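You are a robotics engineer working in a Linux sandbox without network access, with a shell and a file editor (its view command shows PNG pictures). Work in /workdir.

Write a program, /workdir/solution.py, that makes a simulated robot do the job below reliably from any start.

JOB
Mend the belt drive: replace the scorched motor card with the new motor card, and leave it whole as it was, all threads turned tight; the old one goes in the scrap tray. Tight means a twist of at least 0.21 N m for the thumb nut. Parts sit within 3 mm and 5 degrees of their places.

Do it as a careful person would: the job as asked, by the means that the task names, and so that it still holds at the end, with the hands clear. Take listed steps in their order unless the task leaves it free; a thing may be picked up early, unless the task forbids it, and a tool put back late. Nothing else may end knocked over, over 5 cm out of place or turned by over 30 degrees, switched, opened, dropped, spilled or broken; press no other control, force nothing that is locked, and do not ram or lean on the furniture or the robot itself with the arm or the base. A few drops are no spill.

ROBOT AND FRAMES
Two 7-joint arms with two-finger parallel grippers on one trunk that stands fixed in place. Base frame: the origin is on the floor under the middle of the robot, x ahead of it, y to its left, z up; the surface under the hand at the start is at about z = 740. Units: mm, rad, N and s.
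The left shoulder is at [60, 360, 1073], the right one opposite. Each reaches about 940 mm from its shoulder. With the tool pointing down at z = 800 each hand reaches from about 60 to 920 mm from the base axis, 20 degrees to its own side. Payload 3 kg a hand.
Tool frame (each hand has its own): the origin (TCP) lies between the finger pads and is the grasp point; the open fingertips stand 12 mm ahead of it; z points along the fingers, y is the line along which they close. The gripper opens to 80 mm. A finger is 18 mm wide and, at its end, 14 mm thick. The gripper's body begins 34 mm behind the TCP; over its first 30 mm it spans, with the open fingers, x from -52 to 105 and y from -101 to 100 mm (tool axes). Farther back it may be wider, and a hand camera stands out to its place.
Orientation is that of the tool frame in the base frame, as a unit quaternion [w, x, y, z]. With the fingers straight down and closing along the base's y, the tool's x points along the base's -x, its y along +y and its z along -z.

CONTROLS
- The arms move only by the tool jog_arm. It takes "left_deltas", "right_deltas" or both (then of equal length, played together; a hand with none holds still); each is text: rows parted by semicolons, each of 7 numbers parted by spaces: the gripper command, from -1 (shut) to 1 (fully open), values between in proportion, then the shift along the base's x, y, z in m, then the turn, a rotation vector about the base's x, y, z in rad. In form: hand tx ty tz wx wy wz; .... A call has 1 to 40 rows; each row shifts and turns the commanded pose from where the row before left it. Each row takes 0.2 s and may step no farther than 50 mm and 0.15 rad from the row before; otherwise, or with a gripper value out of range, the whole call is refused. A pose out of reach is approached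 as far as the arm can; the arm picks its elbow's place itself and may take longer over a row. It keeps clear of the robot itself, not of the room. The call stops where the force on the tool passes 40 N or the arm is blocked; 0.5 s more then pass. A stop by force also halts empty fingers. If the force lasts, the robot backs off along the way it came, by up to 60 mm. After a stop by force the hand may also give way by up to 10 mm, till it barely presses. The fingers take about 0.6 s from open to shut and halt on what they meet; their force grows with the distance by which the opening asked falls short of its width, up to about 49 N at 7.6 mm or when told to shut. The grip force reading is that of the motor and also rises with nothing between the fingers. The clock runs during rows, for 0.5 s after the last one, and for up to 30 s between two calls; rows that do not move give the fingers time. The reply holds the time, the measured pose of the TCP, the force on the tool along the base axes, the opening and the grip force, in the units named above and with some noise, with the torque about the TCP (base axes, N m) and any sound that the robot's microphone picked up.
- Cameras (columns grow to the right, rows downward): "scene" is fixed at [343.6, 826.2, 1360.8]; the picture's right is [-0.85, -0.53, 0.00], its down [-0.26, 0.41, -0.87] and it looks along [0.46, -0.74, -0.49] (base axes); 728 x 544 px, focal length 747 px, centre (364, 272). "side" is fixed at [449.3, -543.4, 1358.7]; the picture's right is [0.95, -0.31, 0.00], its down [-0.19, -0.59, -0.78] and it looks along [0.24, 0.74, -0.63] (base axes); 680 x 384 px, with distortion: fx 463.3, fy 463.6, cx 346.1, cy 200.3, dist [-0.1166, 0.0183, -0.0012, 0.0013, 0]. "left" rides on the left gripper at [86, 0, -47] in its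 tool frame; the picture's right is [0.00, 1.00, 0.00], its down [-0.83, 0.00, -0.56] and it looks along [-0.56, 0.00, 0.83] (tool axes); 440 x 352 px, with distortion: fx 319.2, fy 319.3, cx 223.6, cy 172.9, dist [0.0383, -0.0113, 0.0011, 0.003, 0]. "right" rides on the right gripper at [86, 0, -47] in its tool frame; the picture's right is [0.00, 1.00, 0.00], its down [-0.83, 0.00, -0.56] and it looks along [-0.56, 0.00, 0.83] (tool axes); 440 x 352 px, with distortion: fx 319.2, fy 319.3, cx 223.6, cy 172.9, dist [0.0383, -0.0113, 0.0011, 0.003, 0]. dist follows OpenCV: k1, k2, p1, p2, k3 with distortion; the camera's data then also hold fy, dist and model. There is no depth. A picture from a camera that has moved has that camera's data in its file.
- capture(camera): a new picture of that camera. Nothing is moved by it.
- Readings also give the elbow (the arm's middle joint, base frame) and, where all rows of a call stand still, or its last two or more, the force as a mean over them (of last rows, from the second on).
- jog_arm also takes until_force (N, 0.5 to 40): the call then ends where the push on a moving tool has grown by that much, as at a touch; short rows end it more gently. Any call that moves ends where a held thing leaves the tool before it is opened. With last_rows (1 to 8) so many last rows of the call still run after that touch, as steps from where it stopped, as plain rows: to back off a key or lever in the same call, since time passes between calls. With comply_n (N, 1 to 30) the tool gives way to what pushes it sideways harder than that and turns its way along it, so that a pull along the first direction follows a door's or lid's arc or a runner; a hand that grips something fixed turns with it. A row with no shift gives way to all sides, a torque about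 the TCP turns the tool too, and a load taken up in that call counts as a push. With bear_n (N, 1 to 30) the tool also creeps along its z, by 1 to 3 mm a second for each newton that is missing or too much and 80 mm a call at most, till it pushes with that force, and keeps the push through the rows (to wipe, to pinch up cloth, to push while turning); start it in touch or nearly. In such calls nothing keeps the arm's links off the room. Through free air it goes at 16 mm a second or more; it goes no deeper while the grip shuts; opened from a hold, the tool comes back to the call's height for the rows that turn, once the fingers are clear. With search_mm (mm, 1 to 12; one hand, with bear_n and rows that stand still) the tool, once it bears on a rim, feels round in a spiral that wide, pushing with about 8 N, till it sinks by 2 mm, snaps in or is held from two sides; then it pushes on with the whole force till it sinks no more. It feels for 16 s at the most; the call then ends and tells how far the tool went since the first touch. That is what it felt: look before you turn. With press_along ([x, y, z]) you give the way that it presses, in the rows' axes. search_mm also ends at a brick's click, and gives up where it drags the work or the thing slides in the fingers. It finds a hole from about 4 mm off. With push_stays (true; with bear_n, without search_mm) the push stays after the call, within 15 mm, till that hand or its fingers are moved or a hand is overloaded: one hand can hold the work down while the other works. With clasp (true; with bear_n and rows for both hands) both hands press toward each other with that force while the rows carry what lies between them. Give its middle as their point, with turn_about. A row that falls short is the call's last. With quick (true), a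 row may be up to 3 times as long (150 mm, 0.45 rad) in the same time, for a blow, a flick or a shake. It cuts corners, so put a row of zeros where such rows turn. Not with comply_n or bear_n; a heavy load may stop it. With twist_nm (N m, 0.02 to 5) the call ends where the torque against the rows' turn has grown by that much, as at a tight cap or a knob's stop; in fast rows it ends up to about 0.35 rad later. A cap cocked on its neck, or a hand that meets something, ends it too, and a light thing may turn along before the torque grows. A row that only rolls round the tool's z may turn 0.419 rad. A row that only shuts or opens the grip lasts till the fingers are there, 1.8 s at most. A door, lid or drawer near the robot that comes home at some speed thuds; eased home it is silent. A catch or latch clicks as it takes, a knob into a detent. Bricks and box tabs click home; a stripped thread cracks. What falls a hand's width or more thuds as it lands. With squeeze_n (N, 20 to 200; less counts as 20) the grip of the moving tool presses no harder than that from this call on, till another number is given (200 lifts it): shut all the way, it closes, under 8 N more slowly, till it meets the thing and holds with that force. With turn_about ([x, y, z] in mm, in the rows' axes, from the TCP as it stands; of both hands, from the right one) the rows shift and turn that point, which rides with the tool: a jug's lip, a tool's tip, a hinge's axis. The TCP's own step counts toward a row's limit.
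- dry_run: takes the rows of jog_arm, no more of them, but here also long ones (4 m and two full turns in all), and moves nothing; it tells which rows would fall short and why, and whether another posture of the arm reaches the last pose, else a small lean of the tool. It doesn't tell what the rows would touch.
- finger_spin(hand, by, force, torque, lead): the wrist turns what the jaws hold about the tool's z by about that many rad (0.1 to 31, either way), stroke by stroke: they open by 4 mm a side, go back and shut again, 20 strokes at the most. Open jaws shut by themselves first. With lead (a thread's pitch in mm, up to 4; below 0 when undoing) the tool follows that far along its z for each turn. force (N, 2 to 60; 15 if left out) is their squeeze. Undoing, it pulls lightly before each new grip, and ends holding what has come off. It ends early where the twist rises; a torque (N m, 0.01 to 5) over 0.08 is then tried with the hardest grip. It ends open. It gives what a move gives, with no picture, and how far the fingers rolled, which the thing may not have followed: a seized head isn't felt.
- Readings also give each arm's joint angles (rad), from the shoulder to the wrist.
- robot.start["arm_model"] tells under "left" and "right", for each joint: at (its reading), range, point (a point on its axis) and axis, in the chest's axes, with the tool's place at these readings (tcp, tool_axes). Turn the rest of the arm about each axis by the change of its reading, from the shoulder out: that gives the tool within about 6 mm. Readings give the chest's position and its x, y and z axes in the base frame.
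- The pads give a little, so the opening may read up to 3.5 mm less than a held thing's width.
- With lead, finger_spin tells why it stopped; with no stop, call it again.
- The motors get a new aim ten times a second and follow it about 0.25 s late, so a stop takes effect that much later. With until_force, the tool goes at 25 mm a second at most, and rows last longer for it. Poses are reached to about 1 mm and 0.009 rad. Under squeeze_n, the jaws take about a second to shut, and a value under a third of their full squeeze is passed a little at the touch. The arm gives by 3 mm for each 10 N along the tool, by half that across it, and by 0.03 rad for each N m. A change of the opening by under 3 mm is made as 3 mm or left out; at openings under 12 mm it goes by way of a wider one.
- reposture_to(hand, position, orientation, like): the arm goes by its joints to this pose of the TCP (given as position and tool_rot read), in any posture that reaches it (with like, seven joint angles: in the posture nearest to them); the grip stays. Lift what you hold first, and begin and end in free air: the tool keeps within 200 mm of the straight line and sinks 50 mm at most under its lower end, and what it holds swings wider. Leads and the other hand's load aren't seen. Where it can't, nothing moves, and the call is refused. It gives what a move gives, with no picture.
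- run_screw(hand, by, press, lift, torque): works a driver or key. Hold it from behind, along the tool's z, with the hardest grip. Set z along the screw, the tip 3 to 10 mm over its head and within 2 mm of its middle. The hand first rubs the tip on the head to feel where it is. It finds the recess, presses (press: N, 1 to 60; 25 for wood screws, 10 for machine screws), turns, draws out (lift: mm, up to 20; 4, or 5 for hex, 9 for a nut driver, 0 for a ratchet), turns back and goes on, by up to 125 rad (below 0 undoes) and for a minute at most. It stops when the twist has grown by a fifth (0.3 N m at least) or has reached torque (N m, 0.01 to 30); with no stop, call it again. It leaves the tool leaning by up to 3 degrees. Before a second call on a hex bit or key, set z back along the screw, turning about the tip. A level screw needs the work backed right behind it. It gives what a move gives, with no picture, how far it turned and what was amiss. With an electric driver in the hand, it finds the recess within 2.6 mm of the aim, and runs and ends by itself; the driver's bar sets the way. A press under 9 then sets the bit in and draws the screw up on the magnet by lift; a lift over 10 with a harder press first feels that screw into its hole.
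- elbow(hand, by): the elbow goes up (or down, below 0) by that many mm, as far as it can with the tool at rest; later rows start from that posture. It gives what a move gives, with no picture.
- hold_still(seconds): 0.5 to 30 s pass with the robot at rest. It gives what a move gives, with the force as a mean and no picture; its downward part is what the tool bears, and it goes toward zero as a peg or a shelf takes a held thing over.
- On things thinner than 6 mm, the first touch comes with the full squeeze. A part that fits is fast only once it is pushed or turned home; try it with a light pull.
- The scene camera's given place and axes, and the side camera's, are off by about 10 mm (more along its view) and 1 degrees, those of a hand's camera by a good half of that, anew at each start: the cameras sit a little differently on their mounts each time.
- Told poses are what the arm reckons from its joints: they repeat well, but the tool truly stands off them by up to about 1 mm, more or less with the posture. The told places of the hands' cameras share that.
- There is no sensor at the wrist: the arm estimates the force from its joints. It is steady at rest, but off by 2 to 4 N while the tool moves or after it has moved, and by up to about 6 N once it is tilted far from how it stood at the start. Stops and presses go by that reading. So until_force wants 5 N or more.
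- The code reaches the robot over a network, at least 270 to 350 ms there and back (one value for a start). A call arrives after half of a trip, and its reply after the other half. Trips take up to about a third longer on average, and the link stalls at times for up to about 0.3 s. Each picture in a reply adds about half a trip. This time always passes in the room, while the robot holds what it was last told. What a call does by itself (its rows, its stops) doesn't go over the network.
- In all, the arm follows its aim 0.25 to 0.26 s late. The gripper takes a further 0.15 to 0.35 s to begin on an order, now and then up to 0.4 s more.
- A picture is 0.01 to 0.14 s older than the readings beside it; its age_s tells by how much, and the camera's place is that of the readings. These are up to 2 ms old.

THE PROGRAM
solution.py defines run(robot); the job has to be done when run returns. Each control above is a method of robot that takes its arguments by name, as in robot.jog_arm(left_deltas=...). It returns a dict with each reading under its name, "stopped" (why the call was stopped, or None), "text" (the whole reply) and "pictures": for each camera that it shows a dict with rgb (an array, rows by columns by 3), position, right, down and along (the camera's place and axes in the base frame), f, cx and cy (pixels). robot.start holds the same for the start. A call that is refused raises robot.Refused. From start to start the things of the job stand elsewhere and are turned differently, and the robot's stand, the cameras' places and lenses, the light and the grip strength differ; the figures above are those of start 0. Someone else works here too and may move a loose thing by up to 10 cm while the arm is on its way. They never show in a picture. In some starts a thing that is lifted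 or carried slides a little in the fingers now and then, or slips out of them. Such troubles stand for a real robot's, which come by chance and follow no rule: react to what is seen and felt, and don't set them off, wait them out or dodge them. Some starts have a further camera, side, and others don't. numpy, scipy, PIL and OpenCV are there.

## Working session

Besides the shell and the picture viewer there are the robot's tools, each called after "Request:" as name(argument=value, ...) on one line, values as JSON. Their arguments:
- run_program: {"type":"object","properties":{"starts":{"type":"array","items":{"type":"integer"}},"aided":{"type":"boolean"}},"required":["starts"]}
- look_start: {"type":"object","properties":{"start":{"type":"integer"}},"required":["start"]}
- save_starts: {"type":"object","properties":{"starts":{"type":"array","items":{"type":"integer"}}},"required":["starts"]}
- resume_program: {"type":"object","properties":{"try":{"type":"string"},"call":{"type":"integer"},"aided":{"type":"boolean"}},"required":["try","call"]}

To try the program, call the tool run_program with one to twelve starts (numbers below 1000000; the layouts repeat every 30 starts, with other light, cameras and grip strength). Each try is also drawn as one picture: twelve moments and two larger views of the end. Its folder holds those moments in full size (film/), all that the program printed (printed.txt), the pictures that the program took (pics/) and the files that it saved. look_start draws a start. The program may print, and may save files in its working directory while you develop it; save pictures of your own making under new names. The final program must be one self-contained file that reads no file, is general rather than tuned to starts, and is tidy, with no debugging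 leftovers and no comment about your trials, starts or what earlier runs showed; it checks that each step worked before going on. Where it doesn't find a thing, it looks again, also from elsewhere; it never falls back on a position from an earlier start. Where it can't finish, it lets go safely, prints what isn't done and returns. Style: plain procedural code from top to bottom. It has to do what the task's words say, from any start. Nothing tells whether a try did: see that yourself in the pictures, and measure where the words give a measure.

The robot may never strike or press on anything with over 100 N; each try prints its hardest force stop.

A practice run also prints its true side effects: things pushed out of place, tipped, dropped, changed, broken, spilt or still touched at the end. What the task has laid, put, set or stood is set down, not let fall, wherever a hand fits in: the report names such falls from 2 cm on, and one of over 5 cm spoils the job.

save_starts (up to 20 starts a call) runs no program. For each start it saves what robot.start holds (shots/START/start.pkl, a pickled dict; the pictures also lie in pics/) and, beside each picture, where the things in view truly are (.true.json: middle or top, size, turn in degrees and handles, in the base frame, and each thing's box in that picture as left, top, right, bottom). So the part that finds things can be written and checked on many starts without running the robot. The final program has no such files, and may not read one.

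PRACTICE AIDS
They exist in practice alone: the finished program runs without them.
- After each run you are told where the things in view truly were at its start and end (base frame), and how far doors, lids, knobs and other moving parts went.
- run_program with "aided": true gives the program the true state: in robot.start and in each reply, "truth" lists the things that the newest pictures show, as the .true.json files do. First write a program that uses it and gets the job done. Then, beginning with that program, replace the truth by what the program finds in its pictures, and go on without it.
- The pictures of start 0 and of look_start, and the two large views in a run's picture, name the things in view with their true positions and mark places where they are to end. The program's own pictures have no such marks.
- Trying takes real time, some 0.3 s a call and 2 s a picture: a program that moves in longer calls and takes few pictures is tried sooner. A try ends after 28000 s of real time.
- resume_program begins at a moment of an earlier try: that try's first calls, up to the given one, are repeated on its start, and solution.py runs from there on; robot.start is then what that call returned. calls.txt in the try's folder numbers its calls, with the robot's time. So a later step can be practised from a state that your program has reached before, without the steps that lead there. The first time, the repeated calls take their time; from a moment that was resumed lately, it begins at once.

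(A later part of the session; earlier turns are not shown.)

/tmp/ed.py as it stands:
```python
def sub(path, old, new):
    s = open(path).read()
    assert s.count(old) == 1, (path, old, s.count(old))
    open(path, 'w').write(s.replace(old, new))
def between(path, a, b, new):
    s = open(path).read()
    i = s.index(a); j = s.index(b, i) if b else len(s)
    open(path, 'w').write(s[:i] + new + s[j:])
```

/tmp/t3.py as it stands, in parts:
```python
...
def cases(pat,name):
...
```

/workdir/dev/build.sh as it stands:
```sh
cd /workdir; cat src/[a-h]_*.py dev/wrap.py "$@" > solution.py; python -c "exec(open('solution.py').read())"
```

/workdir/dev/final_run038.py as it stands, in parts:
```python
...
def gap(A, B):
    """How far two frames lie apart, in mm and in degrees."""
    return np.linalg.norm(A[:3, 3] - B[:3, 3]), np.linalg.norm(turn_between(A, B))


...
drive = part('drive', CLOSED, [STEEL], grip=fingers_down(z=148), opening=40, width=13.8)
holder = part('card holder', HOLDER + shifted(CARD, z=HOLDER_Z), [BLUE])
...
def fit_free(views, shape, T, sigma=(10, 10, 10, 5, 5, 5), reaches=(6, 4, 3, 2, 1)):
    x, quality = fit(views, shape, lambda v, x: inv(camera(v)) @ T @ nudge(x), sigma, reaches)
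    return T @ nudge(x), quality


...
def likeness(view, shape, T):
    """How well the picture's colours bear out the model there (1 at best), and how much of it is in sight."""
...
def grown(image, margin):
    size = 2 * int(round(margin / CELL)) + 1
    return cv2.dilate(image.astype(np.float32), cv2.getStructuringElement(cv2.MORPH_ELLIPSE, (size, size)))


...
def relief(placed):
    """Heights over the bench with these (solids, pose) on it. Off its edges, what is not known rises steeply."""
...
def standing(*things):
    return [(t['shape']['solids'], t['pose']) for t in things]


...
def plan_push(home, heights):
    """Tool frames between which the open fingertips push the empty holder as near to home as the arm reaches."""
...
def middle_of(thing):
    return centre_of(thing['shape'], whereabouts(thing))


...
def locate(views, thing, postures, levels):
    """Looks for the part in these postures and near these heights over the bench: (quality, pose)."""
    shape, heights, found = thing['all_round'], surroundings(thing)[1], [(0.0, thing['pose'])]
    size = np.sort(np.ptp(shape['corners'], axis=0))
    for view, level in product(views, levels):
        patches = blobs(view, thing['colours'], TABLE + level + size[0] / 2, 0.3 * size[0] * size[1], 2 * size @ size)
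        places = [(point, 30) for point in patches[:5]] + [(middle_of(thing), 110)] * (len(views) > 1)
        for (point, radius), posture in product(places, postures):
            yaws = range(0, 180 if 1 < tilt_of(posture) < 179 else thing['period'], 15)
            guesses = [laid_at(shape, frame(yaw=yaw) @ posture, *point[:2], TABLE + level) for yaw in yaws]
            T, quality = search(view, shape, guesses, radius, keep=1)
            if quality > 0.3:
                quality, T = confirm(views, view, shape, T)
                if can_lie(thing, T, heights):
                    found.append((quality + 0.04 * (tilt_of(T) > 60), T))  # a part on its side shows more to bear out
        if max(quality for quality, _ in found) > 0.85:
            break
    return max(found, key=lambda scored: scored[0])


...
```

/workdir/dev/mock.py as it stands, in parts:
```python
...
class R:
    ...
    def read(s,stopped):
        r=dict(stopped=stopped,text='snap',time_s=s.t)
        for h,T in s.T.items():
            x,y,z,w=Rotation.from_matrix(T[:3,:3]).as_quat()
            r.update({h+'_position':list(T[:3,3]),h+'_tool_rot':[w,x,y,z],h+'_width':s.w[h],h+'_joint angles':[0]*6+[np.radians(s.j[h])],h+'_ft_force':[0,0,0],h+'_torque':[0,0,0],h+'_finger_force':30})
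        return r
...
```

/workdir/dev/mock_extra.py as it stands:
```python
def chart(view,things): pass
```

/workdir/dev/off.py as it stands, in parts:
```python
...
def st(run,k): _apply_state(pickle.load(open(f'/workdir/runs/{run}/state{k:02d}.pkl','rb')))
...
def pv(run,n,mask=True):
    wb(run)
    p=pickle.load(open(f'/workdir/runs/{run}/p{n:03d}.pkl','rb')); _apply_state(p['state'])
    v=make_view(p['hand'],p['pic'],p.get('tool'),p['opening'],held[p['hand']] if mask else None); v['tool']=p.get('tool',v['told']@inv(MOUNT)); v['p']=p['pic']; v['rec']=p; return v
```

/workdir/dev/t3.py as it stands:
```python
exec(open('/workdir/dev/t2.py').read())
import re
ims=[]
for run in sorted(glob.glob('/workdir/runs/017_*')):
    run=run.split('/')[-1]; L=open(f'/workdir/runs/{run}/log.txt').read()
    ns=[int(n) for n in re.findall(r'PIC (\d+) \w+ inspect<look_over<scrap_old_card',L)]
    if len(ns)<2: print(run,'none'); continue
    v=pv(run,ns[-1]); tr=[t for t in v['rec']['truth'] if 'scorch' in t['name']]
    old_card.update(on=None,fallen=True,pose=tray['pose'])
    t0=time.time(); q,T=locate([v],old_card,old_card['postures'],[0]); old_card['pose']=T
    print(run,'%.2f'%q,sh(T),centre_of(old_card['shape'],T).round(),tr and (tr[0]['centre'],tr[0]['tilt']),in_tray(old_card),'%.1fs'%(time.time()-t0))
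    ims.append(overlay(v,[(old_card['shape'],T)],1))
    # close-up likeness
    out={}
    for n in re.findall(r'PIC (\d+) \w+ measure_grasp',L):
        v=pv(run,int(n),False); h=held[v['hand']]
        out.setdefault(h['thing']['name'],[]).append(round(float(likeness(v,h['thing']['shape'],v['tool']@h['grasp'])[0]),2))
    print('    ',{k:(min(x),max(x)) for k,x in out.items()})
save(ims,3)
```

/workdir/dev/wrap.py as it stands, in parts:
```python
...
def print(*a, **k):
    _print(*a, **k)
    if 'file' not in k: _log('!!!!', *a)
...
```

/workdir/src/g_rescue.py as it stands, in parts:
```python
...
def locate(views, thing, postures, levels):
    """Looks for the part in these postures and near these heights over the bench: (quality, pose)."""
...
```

```bash
cd /workdir && cat src/g_rescue.py && cat /tmp/t3.py
```

```text
# ---------------------------------------------------------------- parts that have been moved or have fallen

FOUND = 0.53
LEANS = (0, 15, -15, 30, -23, 42)
TILTS = rolled(22, -22, 45, -45) + [frame(pitch=angle) for angle in (22, -22, 45, -45)]


def can_lie(thing, T, heights):
    """Whether the part could lie at T: over the bench, on something, and neither under the fan plate nor in a twin."""
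    shape, middle = thing['all_round'], centre_of(thing['shape'], T)
    if plate['on'] is drive and (np.abs(apply(inv(drive['pose']), middle)) < [90, 61, PLATE_Z]).all():
        return False
    margin = 25 if is_card(thing) else 4
    for twin in CASING + [old_card, new_card]:
        if twin is not thing and twin['colours'] == thing['colours'] and not twin['fallen']:
            point = apply(inv(whereabouts(twin)), middle)
            if any((s['normals'] @ point < s['offsets'] + margin).all() for s in twin['shape']['solids']):
                return False
    support = heights[footprint(shape['solids'], T)].max()
    return grown(bare, 16)[cells(middle)] > 0 and lowest(shape, T) < TABLE + support + 15


def confirm(views, view, shape, T):
    """Tests a pose found in one view against the others, on the bench and along the line of sight: (quality, pose)."""
    def alike(T):
        return np.array([max(likeness(v, shape, T)[0], 0) for v in views])

    ray = camera(view)[:3, 3] - centre_of(shape, T)
    raised = max((moved(T, *ray * rise / ray[2]) for rise in range(-36, 37, 6)), key=lambda S: alike(S).sum())
    seeing = [v for v, score in zip(views, alike(raised)) if score > 0.2]
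    if len(seeing) < min(2, len(views)):
        return 0.0, T
    fits = [(*fit_free(seeing, shape, raised, (10, 10, 10, 15, 15, 15)), 0.0)]
    if lowest(shape, T) < TABLE + 1 and lowest(shape, raised) < TABLE + 13:
        fits.append((*fit_resting(seeing, shape, T), 0.06))
    return max(((np.sqrt(edges * np.sort(alike(S))[-len(seeing):].mean()) + bonus, S) for S, edges, bonus in fits
                if lowest(shape, S) > TABLE - 2.5), key=lambda scored: scored[0], default=(0.0, T))


def locate(views, thing, postures, levels):
    """Looks for the part in these postures and near these heights over the bench: (quality, pose)."""
    shape, heights, found = thing['all_round'], surroundings(thing)[1], [(0.0, thing['pose'])]
    size = np.sort(np.ptp(shape['corners'], axis=0))
    for view, level in product(views, levels):
        patches = blobs(view, thing['colours'], TABLE + level + size[0] / 2, 0.3 * size[0] * size[1], 2 * size @ size)
        last_seen = [(middle_of(thing), 20), (middle_of(thing), 110)] if len(views) > 1 else []
        for (point, radius), posture in product([(point, 30) for point in patches[:5]] + last_seen, postures):
            yaws = range(0, 180 if 1 < tilt_of(posture) < 179 else thing['period'], 15)
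            guesses = [laid_at(shape, frame(yaw=yaw) @ posture, *point[:2], TABLE + level) for yaw in yaws]
            T, quality = search(view, shape, guesses, radius, keep=1)
            if quality > 0.3:
                quality, T = confirm(views, view, shape, T)
                if can_lie(thing, T, heights):
                    found.append((quality + 0.04 * (tilt_of(T) > 60), T))  # a part on its side shows more to bear out
        if max(quality for quality, _ in found) > 0.85:
            break
    return max(found, key=lambda scored: scored[0])


def nearer_hand(thing):
    """The hand that is nearer to the thing; one that is out already is let off a little."""
    return min(SIDE, key=lambda hand: np.linalg.norm(middle_of(thing) - shoulder(hand))
               - 150 * (gap(pose_of(hand), idle_pose(hand))[0] > 30))


def sits_at(thing, seat):
    """Whether the part is in that seat. A nut whose middle is over its stud can only be on it."""
    off, play = inv(seat) @ thing['pose'], 3 + 2 * thing['glossy']
    shift = centre_of(thing['shape'], off) - centre_of(thing['shape'], frame(z=thing['rests'] / 2))
    square = tilt_of(off) < 5 and abs(wrap(yaw_of(off), thing['period'])) < 8
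    return np.hypot(*shift[:2]) < play and abs(shift[2]) < play + thing['rests'] / 2 and (square or thing['glossy'])


def look_round(thing):
    """Looks for the part from three sides round where it was last. Notes how it lies, and if it is in its seat."""
    hand = nearer_hand(thing)
    views = [view_from(hand, viewpoint(hand, middle_of(thing), 320, turn * SIDE[hand])) for turn in (0, 70, -70)]
    quality, T = locate(views, thing, thing['postures'], (0, 60, 120))
    if quality < 0.7 and is_card(thing):  # of a card that has dropped into its slot, only the tab is out of the shade
        slot = drive['pose'] @ thing['seat'] @ frame(z=thing['rests'])
        if min(share_of([BLUE], view, TAB, slot) for view in views) > 0.14:
            quality, T = 1.0, slot
    if quality < 0.7:
        better, leaning = locate(views, thing, TILTS, (0, 60, 120))
        if better > max(quality + 0.06 * (quality > FOUND), FOUND):
            quality, T = better, leaning
    if quality < FOUND:
        return False
    turn = yaw_of(thing['pose']) - yaw_of(T)
    thing.update(pose=T @ frame(yaw=turn - wrap(turn, thing['period'])), fallen=False)
    for carrier in [drive, holder] if thing is new_card else [drive]:
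        if sits_at(thing, whereabouts(dict(thing, on=carrier))):
            rest_on(thing, carrier)
    return True


def find_part(thing):
    """Makes sure of where a loose part is, if need be by searching the whole bench."""
    hand = nearer_hand(thing)
    if not thing['fallen'] and recognise(view_from(hand, viewpoint(hand, middle_of(thing), 270)), thing):
        return
    if look_round(thing):
        return
    last_seen = thing['pose']
    for eye, station in SECOND_SURVEY + SURVEY:
        quality, T = locate([view_from(eye, station)], thing, thing['postures'], [0])
        if quality > FOUND:
            thing['pose'] = frame(*centre_of(thing['shape'], T)[:2], TABLE, yaw_of(thing['pose']))
            if look_round(thing):
                return
    thing['pose'] = last_seen
    raise Setback(f"the {thing['name']} is not to be seen")


def surroundings(thing, margin=8):
    """The heights round the part: as they are, for the fingers, and widened by the margin, for the hand."""
    heights = relief(standing(*on_bench(thing)))
    return heights, grown(heights, margin)


def fingers_caught(T, opening, heights):
    """How many points of the open fingers would meet something on their way down to T."""
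    pair = [box(0, side * (opening / 2 + 7), 18, 14, -30, 12, DARK) for side in (-1, 1)]
    points = apply(T, lattice(pair, 6))
    return (points[:, 2] - TABLE < heights[cells(points)]).sum()


def untried(thing, T):
    return all(gap(T, barred)[0] > 8 or gap(T, barred)[1] > 20 for barred in thing['barred'])


def plan_grip(thing, T, room):
    """A hand and a grip that suit the part as it stands at T and also suit its seat, or None."""
    if tilt_of(T) > 2 or not thing['hold']:
        return None
    for hand, grip in [thing['hold'], *product(thing['hands'], grips(thing))]:
        if (spare_reach(hand, drive['pose'] @ thing['seat'] @ grip) > 5 and hand_fits(hand, T @ grip, room[1], 8)
                and not fingers_caught(T @ grip, thing['opening'], room[0]) and untried(thing, T @ grip)):
            return hand, grip
    return None


def pinches(thing, T, room):
    """Ways to take the part, lying at T, by a handle: hand, grip, width and the turn about its own axis in use."""
    found, floor = [], lowest(thing['all_round'], T) + 2
    for yaw, (point, axis, width), sign in product(range(0, 360, thing['period']), thing['handles'], (1, -1)):
        S = T @ frame(yaw=yaw)
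        point, across = apply(S, point), sign * S[:3, :3] @ axis
        if abs(across[2]) > 0.6:
            continue
        heading, roll = np.degrees([np.arctan2(-across[0], across[1]), np.arcsin(across[2])])
        for lean in LEANS:
            P = frame(yaw=heading, roll=roll) @ fingers_down(pitch=lean)
            P = moved(P, *point[:2], max(point[2] - 8, floor) - apply(P, fingers(width)['corners'])[:, 2].min())
            hands = [hand for hand in SIDE if hand_fits(hand, P, room[1], 8)]
            if hands and untried(thing, P) and not fingers_caught(P, width + 4, room[0]):
                cost = fingers_caught(P, width + 14, room[0]) + abs(lean) / 50 + abs(roll) / 20 + gap(P, T)[0] / 100
                found += [(cost, hand, inv(T) @ P, width, yaw) for hand in hands]
    return [pinch[1:] for pinch in sorted(found, key=lambda pinch: pinch[0])]


def vacancies(thing, room, roomy=False):
    """Free spots on the bench: the part's own place and those near it, or else the ones with most room round them."""
    reserved = [(t['shape']['solids'], t['place']) for t in PARKING_ORDER
                if t['on'] and t is not thing and new_card['on'] is not drive]
    free = (grown(~bare, 12) == 0) & (grown(relief(standing(*on_bench(thing)) + reserved), 12) == 0)
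    own, places = thing['place'], GRID[::5, ::5].reshape(-1, 3)
    places = places[np.min([np.linalg.norm(places - shoulder(hand), axis=1) for hand in SIDE], 0) < 920]
    cost = np.linalg.norm(places - (thing['pose'] if own is None else own)[:3, 3], axis=1)
    if roomy:
        cost = 0.1 * cost + np.abs(places[:, 0] - 620) / 2 - np.minimum(distance_to(room[0] > 0)[cells(places)], 170)
    length, width, height = np.ptp(thing['shape']['corners'], axis=0)
    floor = [box(0, 0, length + 16, max(width, height) + 16, 0, 1, OTHER)]
    spots = list(islice(free_poses(floor, places[np.argsort(cost)], free, range(-180, 180, 45)), 1790))
    spots = spots[::1 if len(spots) < 600 else 3]
    own_is_free = own is not None and not room[0][footprint(thing['shape']['solids'], own)].any()
    return [own] + spots if own_is_free and not roomy else spots


def layings(hand, shape, grip, T, spots, room, drop=0):
    """The spots on which the hand can lay down its load, held as in T, each with the pose that goes with it."""
    if hand_clear(laid_at(shape, T, 0, 0, TABLE + drop) @ grip, np.zeros(bare.shape)):
        for spot in spots:
            target = laid_at(shape, spot @ T, *spot[:2, 3], spot[2, 3] + drop)
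            if hand_fits(hand, target @ grip, room[1], 12):
                yield spot, target


def rescues(thing, T, posture, spots, room):
    """Ways to bring the part from T into the posture: hand, grip, width, where it is let go and where it then lies.

    Where the hand cannot lean far enough, a low part is let go a little short of its posture and tips into it.
    """
    shape, choices = thing['all_round'], pinches(thing, T, room)
    low = np.ptp(apply(posture, shape['corners'])[:, 2]) < 30
    for short, drop in [(0, 0)] + [(10, 0), (18, 0), (12, 9), (20, 9)] * int(low):
        for hand, grip, width, yaw in choices:
            S = posture @ frame(yaw=-yaw) if tilt_of(posture) else posture
            lean = attitude(hand, S @ grip)[0]
            angle = np.linalg.norm(lean)
            if short <= angle < 66 + short and abs((S @ grip)[2, 1]) < 0.3:
                ways = layings(hand, shape, grip, turned(S, -lean * short / max(angle, 1)), spots, room, drop)
                for spot, target in islice(ways, 60):
                    yield hand, grip, width, target, laid_at(shape, spot @ S, *spot[:3, 3])


def slottings(T, room):
    """Ways to bring the new card from T into its guides, as deep as the leaning hand allows.

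    How steeply a card lies on other things is hard to see, so it has to stand upright or lie on the bare bench.
    """
    if tilt_of(T) < 30 or not room[0][footprint(CARD, T)].any():
        heights = grown(room[0], 4)
        for short, (hand, grip, width, _), flip in product((0, 6, 12, 18), pinches(new_card, T, room), (0, 180)):
            target = drive['pose'] @ new_card['seat'] @ frame(z=short, yaw=flip)
            if tilt_of(grip) > 120 and hand_fits(hand, moved(target, z=new_card['rests']) @ grip, heights, 12):
                yield hand, grip, width, target, target


def last_moves(thing, T, spots, room):
    """Moves from T that stand the part ready on the bench, or bring a card into the drive or the tray."""
    if thing is new_card:
        return slottings(T, room)
    if thing is old_card:
        return rescues(thing, T, thing['postures'][1], [tray['pose'] @ frame(z=4, yaw=a) for a in (0, 180)], room)
    return (way for way in rescues(thing, T, frame(), spots, room) if plan_grip(thing, way[-1], room))


def first_move(thing, T, spots, room, more, breadth):
    """A move from T after which so many more, by way of other postures, end with one of the last moves."""
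    if not more:
        return next(last_moves(thing, T, spots, room), None)
    steady = thing['postures'][1:3] if is_card(thing) else thing['postures']
    ways = (way for posture in steady for way in islice(rescues(thing, T, posture, spots, room), breadth))
    return next((way for way in ways if first_move(thing, way[-1], spots, room, more - 1, breadth)), None)


def plan_rescue(thing, room):
    spots = vacancies(thing, room, roomy=tilt_of(thing['pose']) > 50)
    plans = (first_move(thing, thing['pose'], spots, room, *effort) for effort in ((0, 0), (1, 8), (1, 120), (2, 8)))
    return next(filter(None, plans), None)


def rescue(thing, hand, grip, width, target):
    """Takes the part where it lies, by this grip, and lets it go at the target."""
    goal = thing['pose'] @ grip
    travel(hand, hover(hand, goal))
    descend(hand, thing, goal, width + (6 if fingers_caught(goal, width + 12, surroundings(thing)[0]) else 12))
    thing['fallen'] = True
    grasp(hand, thing, grip, thing['pose'], width)
    lift(hand, 20 if thing['pose'][2, 3] < TABLE + 30 else 60)
    put(hand, target, drive if thing is new_card and tilt_of(target) < 1 else None, to_rest=False)


def pushers(thing, along, stance):
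    """Tool frames with the shut fingertips low behind the part or, with a stance, on top and that far to its front."""
    middle, across = middle_of(thing), np.cross(Z, along)
    outline = apply(thing['pose'], lattice(thing['all_round']['solids'][:1], 4)) - middle
    for aside in np.array([0, 0.35, -0.35, 0.7, -0.7]) * np.abs(outline @ across).max():
        lane = outline[np.abs(outline @ across - aside) < (5 if stance else 18)]
        rear, top = (lane @ along).min(), middle[2] + lane[:, 2].max()
        ahead = rear + stance * np.ptp(lane @ along) if stance else rear - 21
        height = top - 3 if stance else TABLE + (6.5 if top > TABLE + 12 else 2.5)
        for lean, turn in product(LEANS[1:] if stance else LEANS, range(0, 360, 45)):
            P = fingers_down(yaw=np.degrees(np.arctan2(along[1], along[0])) + turn, pitch=lean)
            yield laid_at(fingers(0), P, *(middle + aside * across + ahead * along)[:2], height)


def plan_shove(thing, room):
    """A hand, where its fingertips start, and a shift along the bench that brings the part into the open."""
    def clear(hand, P):
        return hand_fits(hand, P, room[1]) and not fingers_caught(P, 0, room[1])

    T, solids = thing['pose'], thing['all_round']['solids']
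    outline, own = apply(T, lattice(solids[:1], 6)), footprint(solids, T)
    free = own | ((room[0] == 0) & ((grown(~bare, 8) == 0) | (grown(own, 12) > 0)))
    space = distance_to(room[0] > 45)
    shifts = [apply(frame(yaw=a), length * X) for length in (50, 90, 130) for a in range(0, 360, 10)]
    shifts = [s for s in shifts if free[cells(outline + np.linspace(0, 1, 12)[:, None, None] * s)].all()
              and pinches(thing, moved(T, *s), room)]
    shifts.sort(key=lambda s: 0.3 * np.linalg.norm(s) + 0.3 * s[0] - min(space[cells(middle_of(thing) + s)], 130))
    for stance, shift in product((0, 0.5, 0.8), shifts):
        for P, hand in product(pushers(thing, unit(shift), stance), SIDE):
            if all(clear(hand, moved(P, *t * shift)) for t in (0, 1, 0.5, 0.25, 0.75)) and untried(thing, P):
                return hand, P, shift
    return None


def shove(thing, hand, start, shift):
    """Pushes or draws the part along the bench with the shut fingertips."""
    travel(hand, hover(hand, start), 0)
    settle(hand, moved(start, z=25))
    thing['fallen'] = True
    thing['barred'].append(start)
    if sink(hand, start[2, 3], 7):
        pressing = moved(pose_of(hand), z=-1.5 if link['reading']['stopped'] else 0)
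        send(hand, route(hand, [pressing, moved(pressing, *shift)], 5), until_force=20)
        thing['pose'] = moved(thing['pose'], *(pose_of(hand) - start)[:2, 3])
    go(hand, moved(pose_of(hand), *-3 * unit(shift)[:2], 40), pace=15)


def move_on(thing):
    """Makes one move with a part that is of no use where it lies: takes it up, makes room round it, or shoves it."""
    low = lowest(thing['all_round'], thing['pose']) < TABLE + 3
    if way := plan_rescue(thing, surroundings(thing)) or plan_rescue(thing, surroundings(thing, 0)):
        rescue(thing, *way[:4])
    elif way := low and any(nut['tight'] for nut in nuts) and plan_side_step(thing):
        carry_drive(*way, thing)
    elif way := low and (plan_shove(thing, surroundings(thing, 4)) or plan_shove(thing, surroundings(thing, 0))):
        shove(thing, *way)
    else:
        thing.update(fallen=True, barred=[])
        raise Setback(f"the {thing['name']} cannot be taken where it lies")


def make_ready(thing, may_lie=False):
    """Sees to it that a loose part is where the job can go on with it, and notes the hand and grip for it there.

    Where it may lie, a part that is found on the open bench is left alone. Tells whether it is to be taken.
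    """
    if thing['on'] is cover or (thing['on'] and thing['fallen']):
        look_over(nearer_hand(drive), drive)
        thing['pose'] = whereabouts(thing)
        rest_on(thing, None)
    for _ in range(6):
        if thing['on'] is None:
            find_part(thing)
        if thing['on']:
            return True
        room, shape, T = surroundings(thing), thing['all_round'], thing['pose']
        if may_lie and lowest(shape, T) < TABLE + 2.5 and room[0][footprint(shape['solids'], T)].mean() < 3:
            return False
        if hold := plan_grip(thing, T, room):
            thing['hold'] = hold
            return True
        move_on(thing)
    raise Setback(f"the {thing['name']} is not yet fit to be taken")


def put_down(hand):
    """Sets a nut down on the cover, and any other load on its own place on the bench or the nearest free one."""
    thing, in_hand = held[hand]['thing'], held[hand]['grasp']
    if thing['name'] == 'thumb nut' and not thing['fallen']:
        target, here = whereabouts(cover) @ thing['perch'], pose_of(hand)
        if gap(here, target)[0] < 60:
            go(hand, moved(here, *(target - here)[:2, 3], 10), pace=15)
        put(hand, target)
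        return rest_on(thing, None if thing['fallen'] else cover)
    room, as_held = surroundings(thing), pose_of(hand) @ in_hand if thing['fallen'] else frame()
    spots = vacancies(thing, room)
    for T in rolled(86, -86, 32, -32) if is_card(thing) else [as_held]:
        for _, target in layings(hand, thing['all_round'], inv(in_hand), T, spots, room):
            if thing['fallen'] or plan_grip(thing, target, room):
                return put(hand, target)
    raise Setback(f"there is no room to put the {thing['name']} down")


exec(open('/workdir/dev/off.py').read())
import re
def cases(pat,name):
    for d in sorted(glob.glob(pat)):
        run=d.split('/')[-1]
        try: L=open(d+'/log.txt').read().split('\n')
        except Exception: continue
        pics=[];k=0;step=0
        for i,l in enumerate(L):
            if l.startswith('==== STEP'): step=int(l.split()[2])
            m=re.search(r'PIC (\d+) \w+ look_round',l)
            if m: pics.append(int(m.group(1)))
            if l.startswith('   locate '+name+' 3') and len(pics)>=3:
                yield run,step,pics[-3:],l.strip(),L[i+1].strip() if 'TRUE' in L[i+1] else ''; pics=[]
if __name__=='__main__':
  n=0
  for run,step,P,l,tr in cases('/workdir/runs/0[23][0-9]_start*','air filter'):
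    if run<'027' or (run=='039_start116' and P[0]>32): continue
    n+=1
    if n%2!=int(sys.argv[1]): continue
    try: st(run,step); V=[pv(run,p) for p in P]
    except Exception as e: print(run,'skip',e); continue
    t=air_filter; S=drive['pose']@t['seat']
    T,q=fit_free(V,t['shape'],S,(3,3,3,2,2,2),(3,2,1.5,1)); al=min(likeness(v,t['shape'],T)[0] for v in V)
    t0=time.time(); q2,T2=locate(V,t,t['postures'],(0,60,120))
    print(run,P[0],'plate on' if plate['on'] else 'off','seat q %.2f like %.2f gap %.1f'%(q,al,gap(S,T)[0]),'| new %.2f'%q2,T2[:3,3].round(),round(tilt_of(T2)),'%.0fs'%(time.time()-t0),'| old',l[22:60],flush=True)
```

```bash
cd /workdir && grep -n "def plan_push" -B2 -A32 src/e_plan.py; grep -n "def return_holder" -B2 -A32 src/*.py; grep -n "def push" -A22 src/f_handle.py src/h_job.py
```

```text
162-
163-
164:def plan_push(home, heights):
165-    """Tool frames between which the open fingertips push the empty holder as near to home as the arm reaches."""
166-    H, pushes = holder['pose'], []
167-    leans = [(90, -lean) for lean in (0, 12, 20)] + [(-90, lean) for lean in (12, 20)]
168-    for skew, (yaw, pitch) in product((0, 8, -8), leans):
169-        sine, cosine = abs(np.sin(np.radians(pitch))), np.cos(np.radians(pitch))
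170-        behind, height = 24 + 12 * sine + 9 * cosine, 2.5 + 12 * cosine + 9 * sine
171-        pusher = frame(yaw=skew) @ fingers_down(0, -behind, height, yaw, pitch)
172-        start = H @ frame(y=-16) @ pusher
173-        for share in np.arange(1, 0.15, -0.05):
174-            end = between(H, home, share) @ pusher
175-            if hand_fits('left', start, heights) and hand_fits('left', end, heights):
176-                pushes.append((share, start, end))
177-                break
178-    return max(pushes, key=lambda push: push[0], default=(0, None, None))[1:]
179-
180-
181-def fill_bench(W, fetched, laying, margin, spread):
182-    """For each part a hand, a grip that also suits its seat in the drive at W, and a place on the bare bench."""
183-    placed, plans = [(CLOSED, W), (holder['shape']['solids'], fetched)] + standing(tray), []
184-    shadow = [dict(corners=apply(laying, s['corners']) * [1, 1, 0] + [0, 0, TABLE + 1]) for s in HAND]
185-    elbow_room = [([cylinder(0, 0, 120, 0, 1, OTHER)], fetched), (shadow, np.eye(4))]
186-    ground = grown(~bare, 12) == 0
187-    places = GRID[::3, ::3][ground[::3, ::3]]
188-    for thing in PARKING_ORDER:
189-        heights = relief(placed + elbow_room if thing is cover else placed)
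190-        cost = spread * np.abs(places[:, 1] - W[1, 3])
191-        if thing is cover or thing is plate:
192-            cost += places[:, 0]
193-        else:  # small parts lie back from the edge, with room for the hand all round them
194-            cost += np.abs(places[:, 0] - W[0, 3] - 10) - 2 * np.minimum(distance_to(heights > 90)[cells(places)], 180)
195-        free, heights = ground & (grown(heights, margin) == 0), grown(heights, 14)
196-        choices = [(hand, grip) for hand, grip in product(thing['hands'], grips(thing))
src/h_job.py-84-
src/h_job.py-85-
src/h_job.py:86:def return_holder():
src/h_job.py-87-    """Pushes the empty holder back by as much as it was drawn."""
src/h_job.py-88-    if 'drawn' not in holder:
src/h_job.py-89-        return
src/h_job.py-90-    look_over('left', holder)
src/h_job.py-91-    home = holder.setdefault('home', moved(holder['pose'], *-holder['drawn']))
src/h_job.py-92-    for _ in range(3):
src/h_job.py-93-        start, end = plan_push(home, grown(relief(standing(drive, tray)), 10))
src/h_job.py-94-        if start is None or gap(holder['pose'], home)[0] < 20:
src/h_job.py-95-            break
src/h_job.py-96-        travel('left', moved(start, z=25), 80)
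src/h_job.py-97-        feel('left', start[2, 3] - 8 - pose_of('left')[2, 3], pace=1.6)
src/h_job.py-98-        go('left', moved(pose_of('left'), z=1.5))
src/h_job.py-99-        send('left', route('left', [at_height(end, pose_of('left')[2, 3])], 4), until_force=24)
src/h_job.py-100-        holder['pose'] = moved(holder['pose'], *(pose_of('left') - start)[:2, 3]) @ frame(y=-16)
src/h_job.py-101-        go('left', moved(pose_of('left'), *(start - end)[:2, 3] * 0.1, 30), pace=10)
src/h_job.py-102-        look_over('left', holder)
src/h_job.py-103-    if gap(holder['pose'], home)[0] > 45:
src/h_job.py-104-        raise Setback('the card holder is not back in its place')
src/h_job.py-105-
src/h_job.py-106-
src/h_job.py-107-def allot_parking():
src/h_job.py-108-    chart(view_from(*SURVEY[-1]), (drive, holder, tray))
src/h_job.py-109-    laying = plan_scrapping(drive['pose'])[2]
src/h_job.py-110-    plans = laying is not None and plan_parking(drive['pose'], holder['pose'], laying, (32, 16, 10, 6))
src/h_job.py-111-    if not plans:
src/h_job.py-112-        raise Setback('there is no room on the bench for the parts')
src/h_job.py-113-    for thing, (hand, grip, place) in zip(PARKING_ORDER, plans):
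src/h_job.py-114-        thing.update(hold=(hand, grip), place=place)
src/h_job.py-115-
src/h_job.py-116-
src/h_job.py-117-def wind_back(hand, nut, to_angle):
src/h_job.py-118-    """Opens the fingers round the nut and rolls the wrist to that angle."""
```

```bash
cd /workdir && cat src/h_job.py
```

```text
# ---------------------------------------------------------------- the steps of the job

STROKE = 298.0
WRIST_MIDDLE = -45.0
LEAD = 1 / 360
TIGHT = 0.3
ATTEMPTS = 8


def survey():
    views = [view_from(hand, T) for hand, T in SURVEY]
    for thing in (drive, holder, tray):
        if not seek(views, thing):
            find('left', thing)
    hand = 'left' if spare_reach('left', drive['pose'] @ drive['grip']) > 5 else 'right'
    calibrate_camera(hand)
    for thing in (holder, tray):
        seek(views, thing)
    for view in views:
        chart(view, (drive, holder, tray))


def set_drive_down(hand):
    feel(hand, -32, 22, pace=2)
    let_go(hand)


def carry_drive(end, *loose):
    """Carries the closed drive by its handle, just above the bench and round any loose parts."""
    def spare(choice):
        return min(spare_reach(choice[0], T @ choice[1]) for T in (drive['pose'], end))

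    if gap(drive['pose'], end)[0] < 15 and gap(drive['pose'], end)[1] < 5:
        return
    hand, grip = max(product(SIDE, grips(drive)), key=lambda choice: min(spare(choice), 10))
    if not calibrated[hand]:
        calibrate_camera(hand)
    start = reach_for(hand, drive, grip)
    drive.setdefault('home', start)
    stations = plan_carry(start, end, standing(holder, tray, *loose))
    if stations is None:
        raise Setback('there is no free way for the drive')
    grasp(hand, drive, grip, start, drive['width'])
    rest_height = pose_of(hand)[2, 3]
    for _ in range(4):
        if pose_of(hand)[2, 3] < rest_height + 5:
            go(hand, at_height(pose_of(hand), rest_height + 11), pace=3, slack=20)
    for T in stations:
        go(hand, at_height(T @ grip, rest_height + 8), pace=10, slack=15)
    set_drive_down(hand)
    look_over(hand, drive, 240)
    if gap(drive['pose'], end)[0] > 15:
        raise Setback('the drive is not where it was to stand')


def return_drive():
    if 'home' in drive:
        carry_drive(drive['home'])


def fetch_holder():
    """Draws the holder nearer by the new card's tab until the card can be taken from above."""
    look_over('left', holder)
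    for _ in range(8):
        start, pinch = holder['pose'], pinch_on_tab()
        target = plan_fetch(grown(relief(standing(*on_bench(holder))), 10))
        if target is start:
            return
        if target is None:
            break
        longest = 110 if pinch[1, 3] > -3 else 35  # a pinch at the tab's edge lets the holder rock
        target, goal = between(start, target, min(1, longest / gap(start, target)[0])), start @ pinch
        travel('left', moved(goal, z=30), 54)
        settle('left', moved(goal, z=20))
        feel('left', goal[2, 3] - pose_of('left')[2, 3])
        if 28 < set_jaws('left', 0, squeeze_n=200) < 35:
            send('left', route('left', [target @ pinch], 6))
            holder['pose'] = moved(start, *(pose_of('left') - goal)[:2, 3])
        set_jaws('left', 54)
        go('left', moved(pose_of('left'), z=30), pace=10)
        look_over('left', holder)
        holder['drawn'] = holder.get('drawn', 0) + (holder['pose'] - start)[:2, 3]
    raise Setback('the new card is out of reach')


def return_holder():
    """Pushes the empty holder back by as much as it was drawn."""
    if 'drawn' not in holder:
        return
    look_over('left', holder)
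    home = holder.setdefault('home', moved(holder['pose'], *-holder['drawn']))
    for _ in range(3):
        start, end = plan_push(home, grown(relief(standing(drive, tray)), 10))
        if start is None or gap(holder['pose'], home)[0] < 20:
            break
        travel('left', moved(start, z=25), 80)
        feel('left', start[2, 3] - 8 - pose_of('left')[2, 3], pace=1.6)
        go('left', moved(pose_of('left'), z=1.5))
        send('left', route('left', [at_height(end, pose_of('left')[2, 3])], 4), until_force=24)
        holder['pose'] = moved(holder['pose'], *(pose_of('left') - start)[:2, 3]) @ frame(y=-16)
        go('left', moved(pose_of('left'), *(start - end)[:2, 3] * 0.1, 30), pace=10)
        look_over('left', holder)
    if gap(holder['pose'], home)[0] > 45:
        raise Setback('the card holder is not back in its place')


def allot_parking():
    chart(view_from(*SURVEY[-1]), (drive, holder, tray))
    laying = plan_scrapping(drive['pose'])[2]
    plans = laying is not None and plan_parking(drive['pose'], holder['pose'], laying, (32, 16, 10, 6))
    if not plans:
        raise Setback('there is no room on the bench for the parts')
    for thing, (hand, grip, place) in zip(PARKING_ORDER, plans):
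        thing.update(hold=(hand, grip), place=place)


def wind_back(hand, nut, to_angle):
    """Opens the fingers round the nut and rolls the wrist to that angle."""
    here, opening = pose_of(hand), nut['opening']
    if send(hand, [(opening, here)] + roll_steps(here, opening, to_angle - wrist_angle(hand))):
        raise Setback('the fingers caught on the nut')


def stroke(hand, nut, height, angle, squeeze, **options):
    """Centres open fingers on the nut at that height over its seat, shuts them and turns. Tells if it was stopped."""
    start, steps = pose_of(hand), []
    if jaws[hand]:
        middle = moved(whereabouts(nut) @ nut['grip'], z=np.clip(height, 0, nut['rests']))[:3, 3]
        off = middle - start[:3, 3]
        start = fingers_down(*start[:3, 3] + off * (np.abs(off) > 0.8), attitude(hand, start)[1])
        steps = [(jaws[hand], start)]
    stopped = send(hand, steps + [(0, start)] + roll_steps(start, 0, angle), squeeze_n=squeeze, **options)
    if abs(reading(hand, 'width') - nut['width']) > 3:
        nut['fallen'] = True
        raise Setback('the fingers lost the nut')
    return bool(stopped)


def undo_nut(hand, nut, grip):
    """Turns the nut until a light pull takes it off its stud."""
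    reach_for(hand, nut, grip)
    for count in range(14):
        wind_back(hand, nut, WRIST_MIDDLE - STROKE / 2)
        stroke(hand, nut, count * STROKE * LEAD, STROKE, 200)
        if count < 7:
            continue
        before = pose_of(hand)
        held[hand] = dict(thing=nut, grip=grip, width=nut['width'], slide=np.zeros(6), grasp=inv(grip))
        rest_on(nut, None)
        if not feel(hand, 12, 8) and pose_of(hand)[2, 3] > before[2, 3] + 8:
            return
        held[hand] = None
        rest_on(nut, drive)
        go(hand, before)
    raise Setback('the thumb nut does not come off')


def run_down(hand, nut):
    """Runs a nut that has just been set on its stud nearly down, in a grip too light to harm the thread."""
    height, squeeze = nut['rests'], 200
    for _ in range(8):
        before = wrist_angle(hand)
        angle = min(before - WRIST_MIDDLE + STROKE / 2, (height - 0.45) / LEAD)
        stopped = stroke(hand, nut, height, -angle, squeeze, twist_nm=0.6)
        height, squeeze = height - (before - wrist_angle(hand)) * LEAD, 20
        if stopped or height < 0.6:
            break
        wind_back(hand, nut, WRIST_MIDDLE + STROKE / 2)
    wind_back(hand, nut, WRIST_MIDDLE)


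def tighten_nut(hand, nut):
    """Turns the nut in the hardest grip until it has twice in a row stood the twist without turning on."""
    height, stops = (whereabouts(nut) @ nut['grip'])[2, 3] + 1.5, 0
    for _ in range(10):
        if not stops:
            go(hand, at_height(pose_of(hand), height), pace=5, opening=nut['opening'])
        link['reading'] = link['robot'].finger_spin(hand=hand, by=8, force=60, torque=TIGHT, lead=LEAD * 360)
        jaws[hand] = reading(hand, 'width')
        stops = stops + 1 if link['reading']['stopped'] else 0
        if stops > 1 and abs(link['reading']['fingers rolled']) < 0.3:
            return go(hand, moved(pose_of(hand), z=40), pace=15, opening=nut['opening'])
    raise Setback('the thumb nut does not come tight')


def park(thing):
    """Takes the part off the drive, or from wherever it has got to, and sets it aside."""
    if not make_ready(thing, may_lie=True):
        return
    hand, grip = thing['hold']
    (undo_nut if thing['on'] is drive and thing['name'] == 'thumb nut' else pick)(hand, thing, grip)
    put_down(hand)
    if thing['fallen']:
        raise Setback(f"the {thing['name']} did not come down flat")


def check_seated(hand, thing, grip):
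    view = inspect(hand, drive, lambda: hover(hand, whereabouts(thing) @ grip))
    doubt = (0.5, 0.5, 4, 0.5, 0.5, 0.5) if thing['glossy'] else (3, 3, 3, 2, 2, 2)
    T, quality = fit_free([view], thing['shape'], whereabouts(thing), doubt, (3, 2, 1.5, 1))
    if quality < SURE or gap(T, whereabouts(thing))[0] > 4:
        thing['fallen'] = True
        make_ready(thing)
        if thing['on'] is not drive:
            raise Setback(f"the {thing['name']} did not sit in its place")


def fetch(hand, thing, grip):
    """Measures the part's seat with an empty hand, then picks the part up. Returns the seat."""
    inspect(hand, drive, lambda: hover(hand, drive['pose'] @ thing['seat'] @ grip))
    pick(hand, thing, grip)
    return drive['pose'] @ thing['seat']


def refit(thing):
    make_ready(thing)
    hand, grip = thing['hold']
    if thing['on'] is None:
        put(hand, fetch(hand, thing, grip), drive)
    check_seated(hand, thing, grip)


def refit_nut():
    """Refits one of the nuts. If they give trouble, they are tried by turns."""
    nut = min(nuts, key=lambda n: (n['tight'], n['on'] is not drive, n['tries'], n['on'] is None))
    nut['tries'] += 1
    make_ready(nut)
    hand, grip = nut['hold']
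    if nut['on'] is None:
        lower(hand, fetch(hand, nut, grip), drive)
        rest_on(hand_over(hand), drive)
        run_down(hand, nut)
    else:
        reach_for(hand, nut, grip)
        wind_back(hand, nut, WRIST_MIDDLE)
    tighten_nut(hand, nut)
    check_seated(hand, nut, grip)
    nut['tight'] = True


def lay_in_tray(hand):
    """Leans the card into the tray and lets it sink onto the floor on the opening fingers."""
    look_over(hand, tray, 320)
    measure_grasp(hand)
    T = plan_laying(hand, held[hand]['grasp'], grown(relief(standing(*on_bench(tray))), 10))[0]
    if T is None:
        raise Setback('the scrap tray is out of reach')
    travel(hand, moved(T, z=30))
    feel(hand, T[2, 3] - 2 - pose_of(hand)[2, 3])
    if pose_of(hand)[2, 3] > T[2, 3] + 14:
        raise Setback('the scorched card does not reach the floor of the tray')
    here = pose_of(hand)
    hand_over(hand)['fallen'] = True
    send(hand, [(opening, here) for opening in range(16, 81, 8)])
    go(hand, here @ frame(z=-30), pace=5)


def card_in_tray():
    view = look_over(nearer_hand(tray), tray)
    return share_of([RED], view, box(0, 0, 170, 100, 7, 7, RED), tray['pose']) < 0.7


def scrap_old_card():
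    if old_card['on'] is None and not any(held.values()):
        if card_in_tray():
            return
        find_part(old_card)
        if old_card['on'] is drive:  # it has dropped back onto its connector
            old_card['seat'] = frame(z=CARD_Z + old_card['rests'])
        else:
            move_on(old_card)
    if old_card['on'] is drive:
        hand, grip = plan_scrapping(drive['pose'])[:2]
        pick(hand, old_card, grip)
    for hand in SIDE:
        if held[hand]:
            lay_in_tray(hand)
    if not card_in_tray():
        raise Setback('the scorched card is not in the tray')


def fit_new_card():
    """Lowers the new card onto its connector and presses it home with the shut fingertips."""
    if held['left']:
        new_card['fallen'] = True  # if this second try fails too, the card is laid down and taken anew
        look_over('left', drive)
        put('left', drive['pose'] @ new_card['seat'], drive)
    make_ready(new_card)
    if new_card['on'] is holder:
        look_over('left', holder)
        if not card_within_reach(holder['pose'], surroundings(holder)[0], 0):
            fetch_holder()
        ends = whereabouts(new_card), drive['pose'] @ new_card['seat']
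        grip = max(grips(new_card), key=lambda g: min(spare_reach('left', T @ g) for T in ends))
        put('left', fetch('left', new_card, grip), drive)
    home = whereabouts(new_card) @ fingers_down(z=84.4)
    travel('left', moved(home, z=20), 0)
    for force in (28, 33, 38):
        feel('left', home[2, 3] - 18 - pose_of('left')[2, 3], force, pace=1.2)
        snapped = 'snap' in link['reading']['text'] or pose_of('left')[2, 3] < home[2, 3] + 1
        go('left', moved(home, z=40), pace=15, slack=25)
        if snapped:
            return check_seated('left', new_card, new_card['grip'])
        settle('left', moved(home, z=12))
    go('left', moved(home, z=40), pace=15)
    pick('left', new_card, new_card['grip'])
    raise Setback('the new card does not go home')


def set_up():
    carry_drive(plan_work_spot())
    for hand in SIDE:
        if not calibrated[hand]:
            calibrate_camera(hand)


def recover():
    """After a setback, lifts both hands clear and puts down what they hold. A card is kept for another try."""
    for hand in SIDE:
        thing = held[hand] and held[hand]['thing']
        if thing is drive:
            set_drive_down(hand)
        elif not thing and jaws[hand] == 0:
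            set_jaws(hand, min(reading(hand, 'width') + 10, 80), squeeze_n=200)
        here = pose_of(hand)
        if here[2, 3] < clear_height(hand, here) - 5:
            feel(hand, clear_height(hand, here) - here[2, 3], 25)
        wound = (wrist_angle(hand) - WRIST_MIDDLE) * SIDE[hand]
        if abs(wound) > 130:
            send(hand, roll_steps(pose_of(hand), jaws[hand], -60 * np.sign(wound)))
        if held[hand] and (thing['fallen'] or not is_card(thing)):
            put_down(hand)


def persist(step, *arguments):
    """Runs a step, and again after each setback. Tells whether it was done."""
    for attempt in range(ATTEMPTS):
        try:
            if attempt:
                recover()
            step(*arguments)
            return True
        except (Setback, link['robot'].Refused) as trouble:
            print(f'Setback: {trouble}.')
    return False


def withdraw():
    """Puts down whatever is still held and brings both hands clear of the work."""
    old_card['fallen'] = new_card['fallen'] = True
    with suppress(Setback):
        recover()
    for hand in SIDE:
        if held[hand]:
            feel(hand, TABLE + 15 - pose_of(hand)[2, 3])
            let_go(hand)
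        travel(hand, idle_pose(hand))


def run(robot):
    link.update(robot=robot, reading=robot.start)
    steps = [('find the drive, the new card and the tray', survey),
             ('bring the drive within reach', set_up),
             ('bring the new card within reach', fetch_holder),
             ('find room for the parts', allot_parking)]
    steps += [(f"take off the {t['name']}", park, t) for t in CASING]
    steps += [('put the scorched card in the tray', scrap_old_card), ('fit the new card', fit_new_card)]
    steps += [(f"refit the {t['name']}", refit, t) for t in CASING[:1:-1]] + [('refit a thumb nut', refit_nut)] * 2
    tidying = [('put the card holder back', return_holder), ('put the drive back', return_drive)]
    while steps and persist(*steps[0][1:]):
        steps.pop(0)
    undone = steps + tidying if steps else [step for step in tidying if not persist(step[1])]
    persist(withdraw)
    if undone:
        print('Not done: ' + '; '.join(step[0] for step in undone) + '.')
```

```bash
cd /workdir && cat > /tmp/e5.py <<'EOF'
exec(open('/tmp/ed.py').read())
g='/workdir/src/g_rescue.py'
sub(g,"""        last_seen = [(middle_of(thing), 20), (middle_of(thing), 110)] if len(views) > 1 else []
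        for (point, radius), posture in product([(point, 30) for point in patches[:5]] + last_seen, postures):
""","""        places = [(point, 30) for point in patches[:5]] + [(middle_of(thing), 110)] * (len(views) > 1)
        for (point, radius), posture in product(places, postures):
""")
sub(g,'''def look_round(thing):
''','''def shows_seated(views, thing):
    """Whether all the views bear out that the part is in its seat in the drive."""
    seat = drive['pose'] @ thing['seat']
    T, quality = fit_free(views, thing['shape'], seat, (3, 3, 3, 2, 2, 2), (3, 2, 1.5, 1))
    return quality > 0.7 and gap(T, seat)[0] < 3 and min(likeness(v, thing['shape'], T)[0] for v in views) > 0.5


def look_round(thing):
''')
sub(g,'''    quality, T = locate(views, thing, thing['postures'], (0, 60, 120))
    if quality < 0.7 and is_card''','''    if thing is air_filter and shows_seated(views, thing):  # in its seat, too little of it shows for the search
        quality, T = 1.0, drive['pose'] @ thing['seat']
    else:
        quality, T = locate(views, thing, thing['postures'], (0, 60, 120))
    if quality < 0.7 and is_card''')
e='/workdir/src/e_plan.py'
sub(e,'''    """Tool frames between which the open fingertips push the empty holder as near to home as the arm reaches."""
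''','''    """Tool frames between which the open fingertips push the empty holder as near to home as the arm reaches.

    Fingertips that lean far wedge easily, so they are used only where more upright ones gain little.
    """
''')
sub(e,'''                pushes.append((share, start, end))
                break
    return max(pushes, key=lambda push: push[0], default=(0, None, None))[1:]
''','''                pushes.append((abs(pitch) < 15 and gap(start, end)[0] > 36, share, start, end))
                break
    return max(pushes, key=lambda push: push[:2], default=(False, 0, None, None))[2:]
''')
h='/workdir/src/h_job.py'
sub(h,'''    for _ in range(3):
        start, end = plan_push(home, grown(relief(standing(drive, tray)), 10))
        if start is None or gap(holder['pose'], home)[0] < 20:
''','''    for _ in range(4):
        start, end = plan_push(home, grown(relief(standing(drive, tray)), 10))
        if start is None or gap(holder['pose'], home)[0] < 28:
''')
EOF
python /tmp/e5.py && grep -n "air_filter" src/*.py | head; grep -n "def whereabouts" -A8 src/*.py; diff <(cat src/[a-h]_*.py) dev/final_run038.py; cat dev/off.py | head -40
```

```text
src/b_parts.py:72:air_filter = part('air filter', FILTER, [LIGHT, DARK], period=90, grip=fingers_down(z=13), opening=76, width=57.5,
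src/b_parts.py:87:CASING = nuts + [cover, air_filter, plate] + combs
src/b_parts.py:88:PARKING_ORDER = [cover, plate, air_filter] + combs
src/g_rescue.py:85:    if thing is air_filter and shows_seated(views, thing):  # in its seat, too little of it shows for the search
src/b_parts.py:109:def whereabouts(thing):
src/b_parts.py-110-    if thing['on'] is None:
src/b_parts.py-111-        return thing['pose']
src/b_parts.py-112-    return whereabouts(thing['on']) @ thing['seat' if thing['on'] is drive else 'perch']
src/b_parts.py-113-
src/b_parts.py-114-
1005,1008c1005
<     """Tool frames between which the open fingertips push the empty holder as near to home as the arm reaches.
< 
<     Fingertips that lean far wedge easily, so they are used only where more upright ones gain little.
<     """
---
>     """Tool frames between which the open fingertips push the empty holder as near to home as the arm reaches."""
1019c1016
<                 pushes.append((abs(pitch) < 15 and gap(start, end)[0] > 36, share, start, end))
---
>                 pushes.append((share, start, end))
1021c1018
<     return max(pushes, key=lambda push: push[:2], default=(False, 0, None, None))[2:]
---
>     return max(pushes, key=lambda push: push[0], default=(0, None, None))[1:]
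1341c1338
<     """Whether the part could lie at T: over the bench, on something, and neither under the fan plate nor in a twin."""
---
>     """Whether the part could lie at T: over the bench, on something, and not inside another one of its colours."""
1343,1344d1339
<     if plate['on'] is drive and (np.abs(apply(inv(drive['pose']), middle)) < [90, 61, PLATE_Z]).all():
<         return False
1406,1412d1400
< def shows_seated(views, thing):
<     """Whether all the views bear out that the part is in its seat in the drive."""
<     seat = drive['pose'] @ thing['seat']
<     T, quality = fit_free(views, thing['shape'], seat, (3, 3, 3, 2, 2, 2), (3, 2, 1.5, 1))
<     return quality > 0.7 and gap(T, seat)[0] < 3 and min(likeness(v, thing['shape'], T)[0] for v in views) > 0.5
< 
< 
1417,1420c1405
<     if thing is air_filter and shows_seated(views, thing):  # in its seat, too little of it shows for the search
<         quality, T = 1.0, drive['pose'] @ thing['seat']
<     else:
<         quality, T = locate(views, thing, thing['postures'], (0, 60, 120))
---
>     quality, T = locate(views, thing, thing['postures'], (0, 60, 120))
1791c1776
<     for _ in range(4):
---
>     for _ in range(3):
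1793c1778
<         if start is None or gap(holder['pose'], home)[0] < 28:
---
>         if start is None or gap(holder['pose'], home)[0] < 20:
exec(open('/workdir/dev/s4.py').read())
_w=open('/workdir/dev/wrap.py').read(); exec(_w[_w.index('def _apply_state'):_w.index('def _restore')])
def st(run,k): _apply_state(pickle.load(open(f'/workdir/runs/{run}/state{k:02d}.pkl','rb')))
_wb={}
def wb(run):
    s=run.split('start')[1]
    if s not in _wb:
        white_balance.clear()
        for d in sorted(glob.glob(f'/workdir/runs/*_start{s}'))[::-1]:
            try: P=[pickle.load(open(f'{d}/p{n:03d}.pkl','rb')) for n in (1,2)]
            except Exception: continue
            if 'survey' in P[0].get('who',''):
                for p in P: make_view(p['hand'],p['pic'],None,80)
                break
        _wb[s]=dict(white_balance)
    white_balance.update(_wb[s])
def pv(run,n,mask=True):
    wb(run)
    p=pickle.load(open(f'/workdir/runs/{run}/p{n:03d}.pkl','rb')); _apply_state(p['state'])
    v=make_view(p['hand'],p['pic'],p.get('tool'),p['opening'],held[p['hand']] if mask else None); v['tool']=p.get('tool',v['told']@inv(MOUNT)); v['p']=p['pic']; v['rec']=p; return v
```

```bash
cd /workdir && sh dev/build.sh && (timeout 200 python dev/mock.py 014_start37 dev/mock_extra.py | tail -3) & 
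cd /workdir && sleep 2 && cat > /tmp/t5.py <<'EOF'
exec(open('/tmp/t3.py').read().split("if __name__")[0])
n=0
for run,step,P,l,tr in cases('/workdir/runs/03[3-9]_start*','air filter'):
    if (run=='039_start116' and P[0]>32): continue
    try: st(run,step); V=[pv(run,p) for p in P]
    except Exception as e: print(run,'skip',e); continue
    print(run,P[0],shows_seated(V,air_filter),tr[:100],flush=True)
EOF
timeout 150 python /tmp/t5.py; wait
```

```text
033_start93 26 False TRUE air filter [683.0, 408.0, 747.0] -90.0 0 [740.0, 754.0]
033_start93 30 False TRUE air filter [685.0, 459.0, 747.0] -88.0 0 [740.0, 754.0]
036_start98 29 False 
039_start116 29 True TRUE air filter [681.0, 121.0, 856.0] -91.0 0 [849.0, 863.0]
039_start116 32 True TRUE air filter [681.0, 121.0, 856.0] -91.0 0 [849.0, 863.0]
039_start119 40 False TRUE air filter [680.0, 456.0, 747.0] -90.0 0 [740.0, 754.0]
039_start96 28 False TRUE air filter [632.0, 444.0, 747.0] -91.0 0 [740.0, 754.0]
  882  309 return_drive 
  914  321 withdraw 
end 918.300000000031 323
```

```bash
cd /workdir && cat src/[a-h]_*.py > solution.py && awk 'length>120' solution.py | wc -l && python -m py_compile solution.py && wc -l solution.py && cp solution.py dev/final_run040.py && cp -r src dev/src_bak12 && (python -m pyflakes solution.py 2>/dev/null | head); grep -n "open(\|pickle\|truth" solution.py
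```

```text
0
2074 solution.py
```

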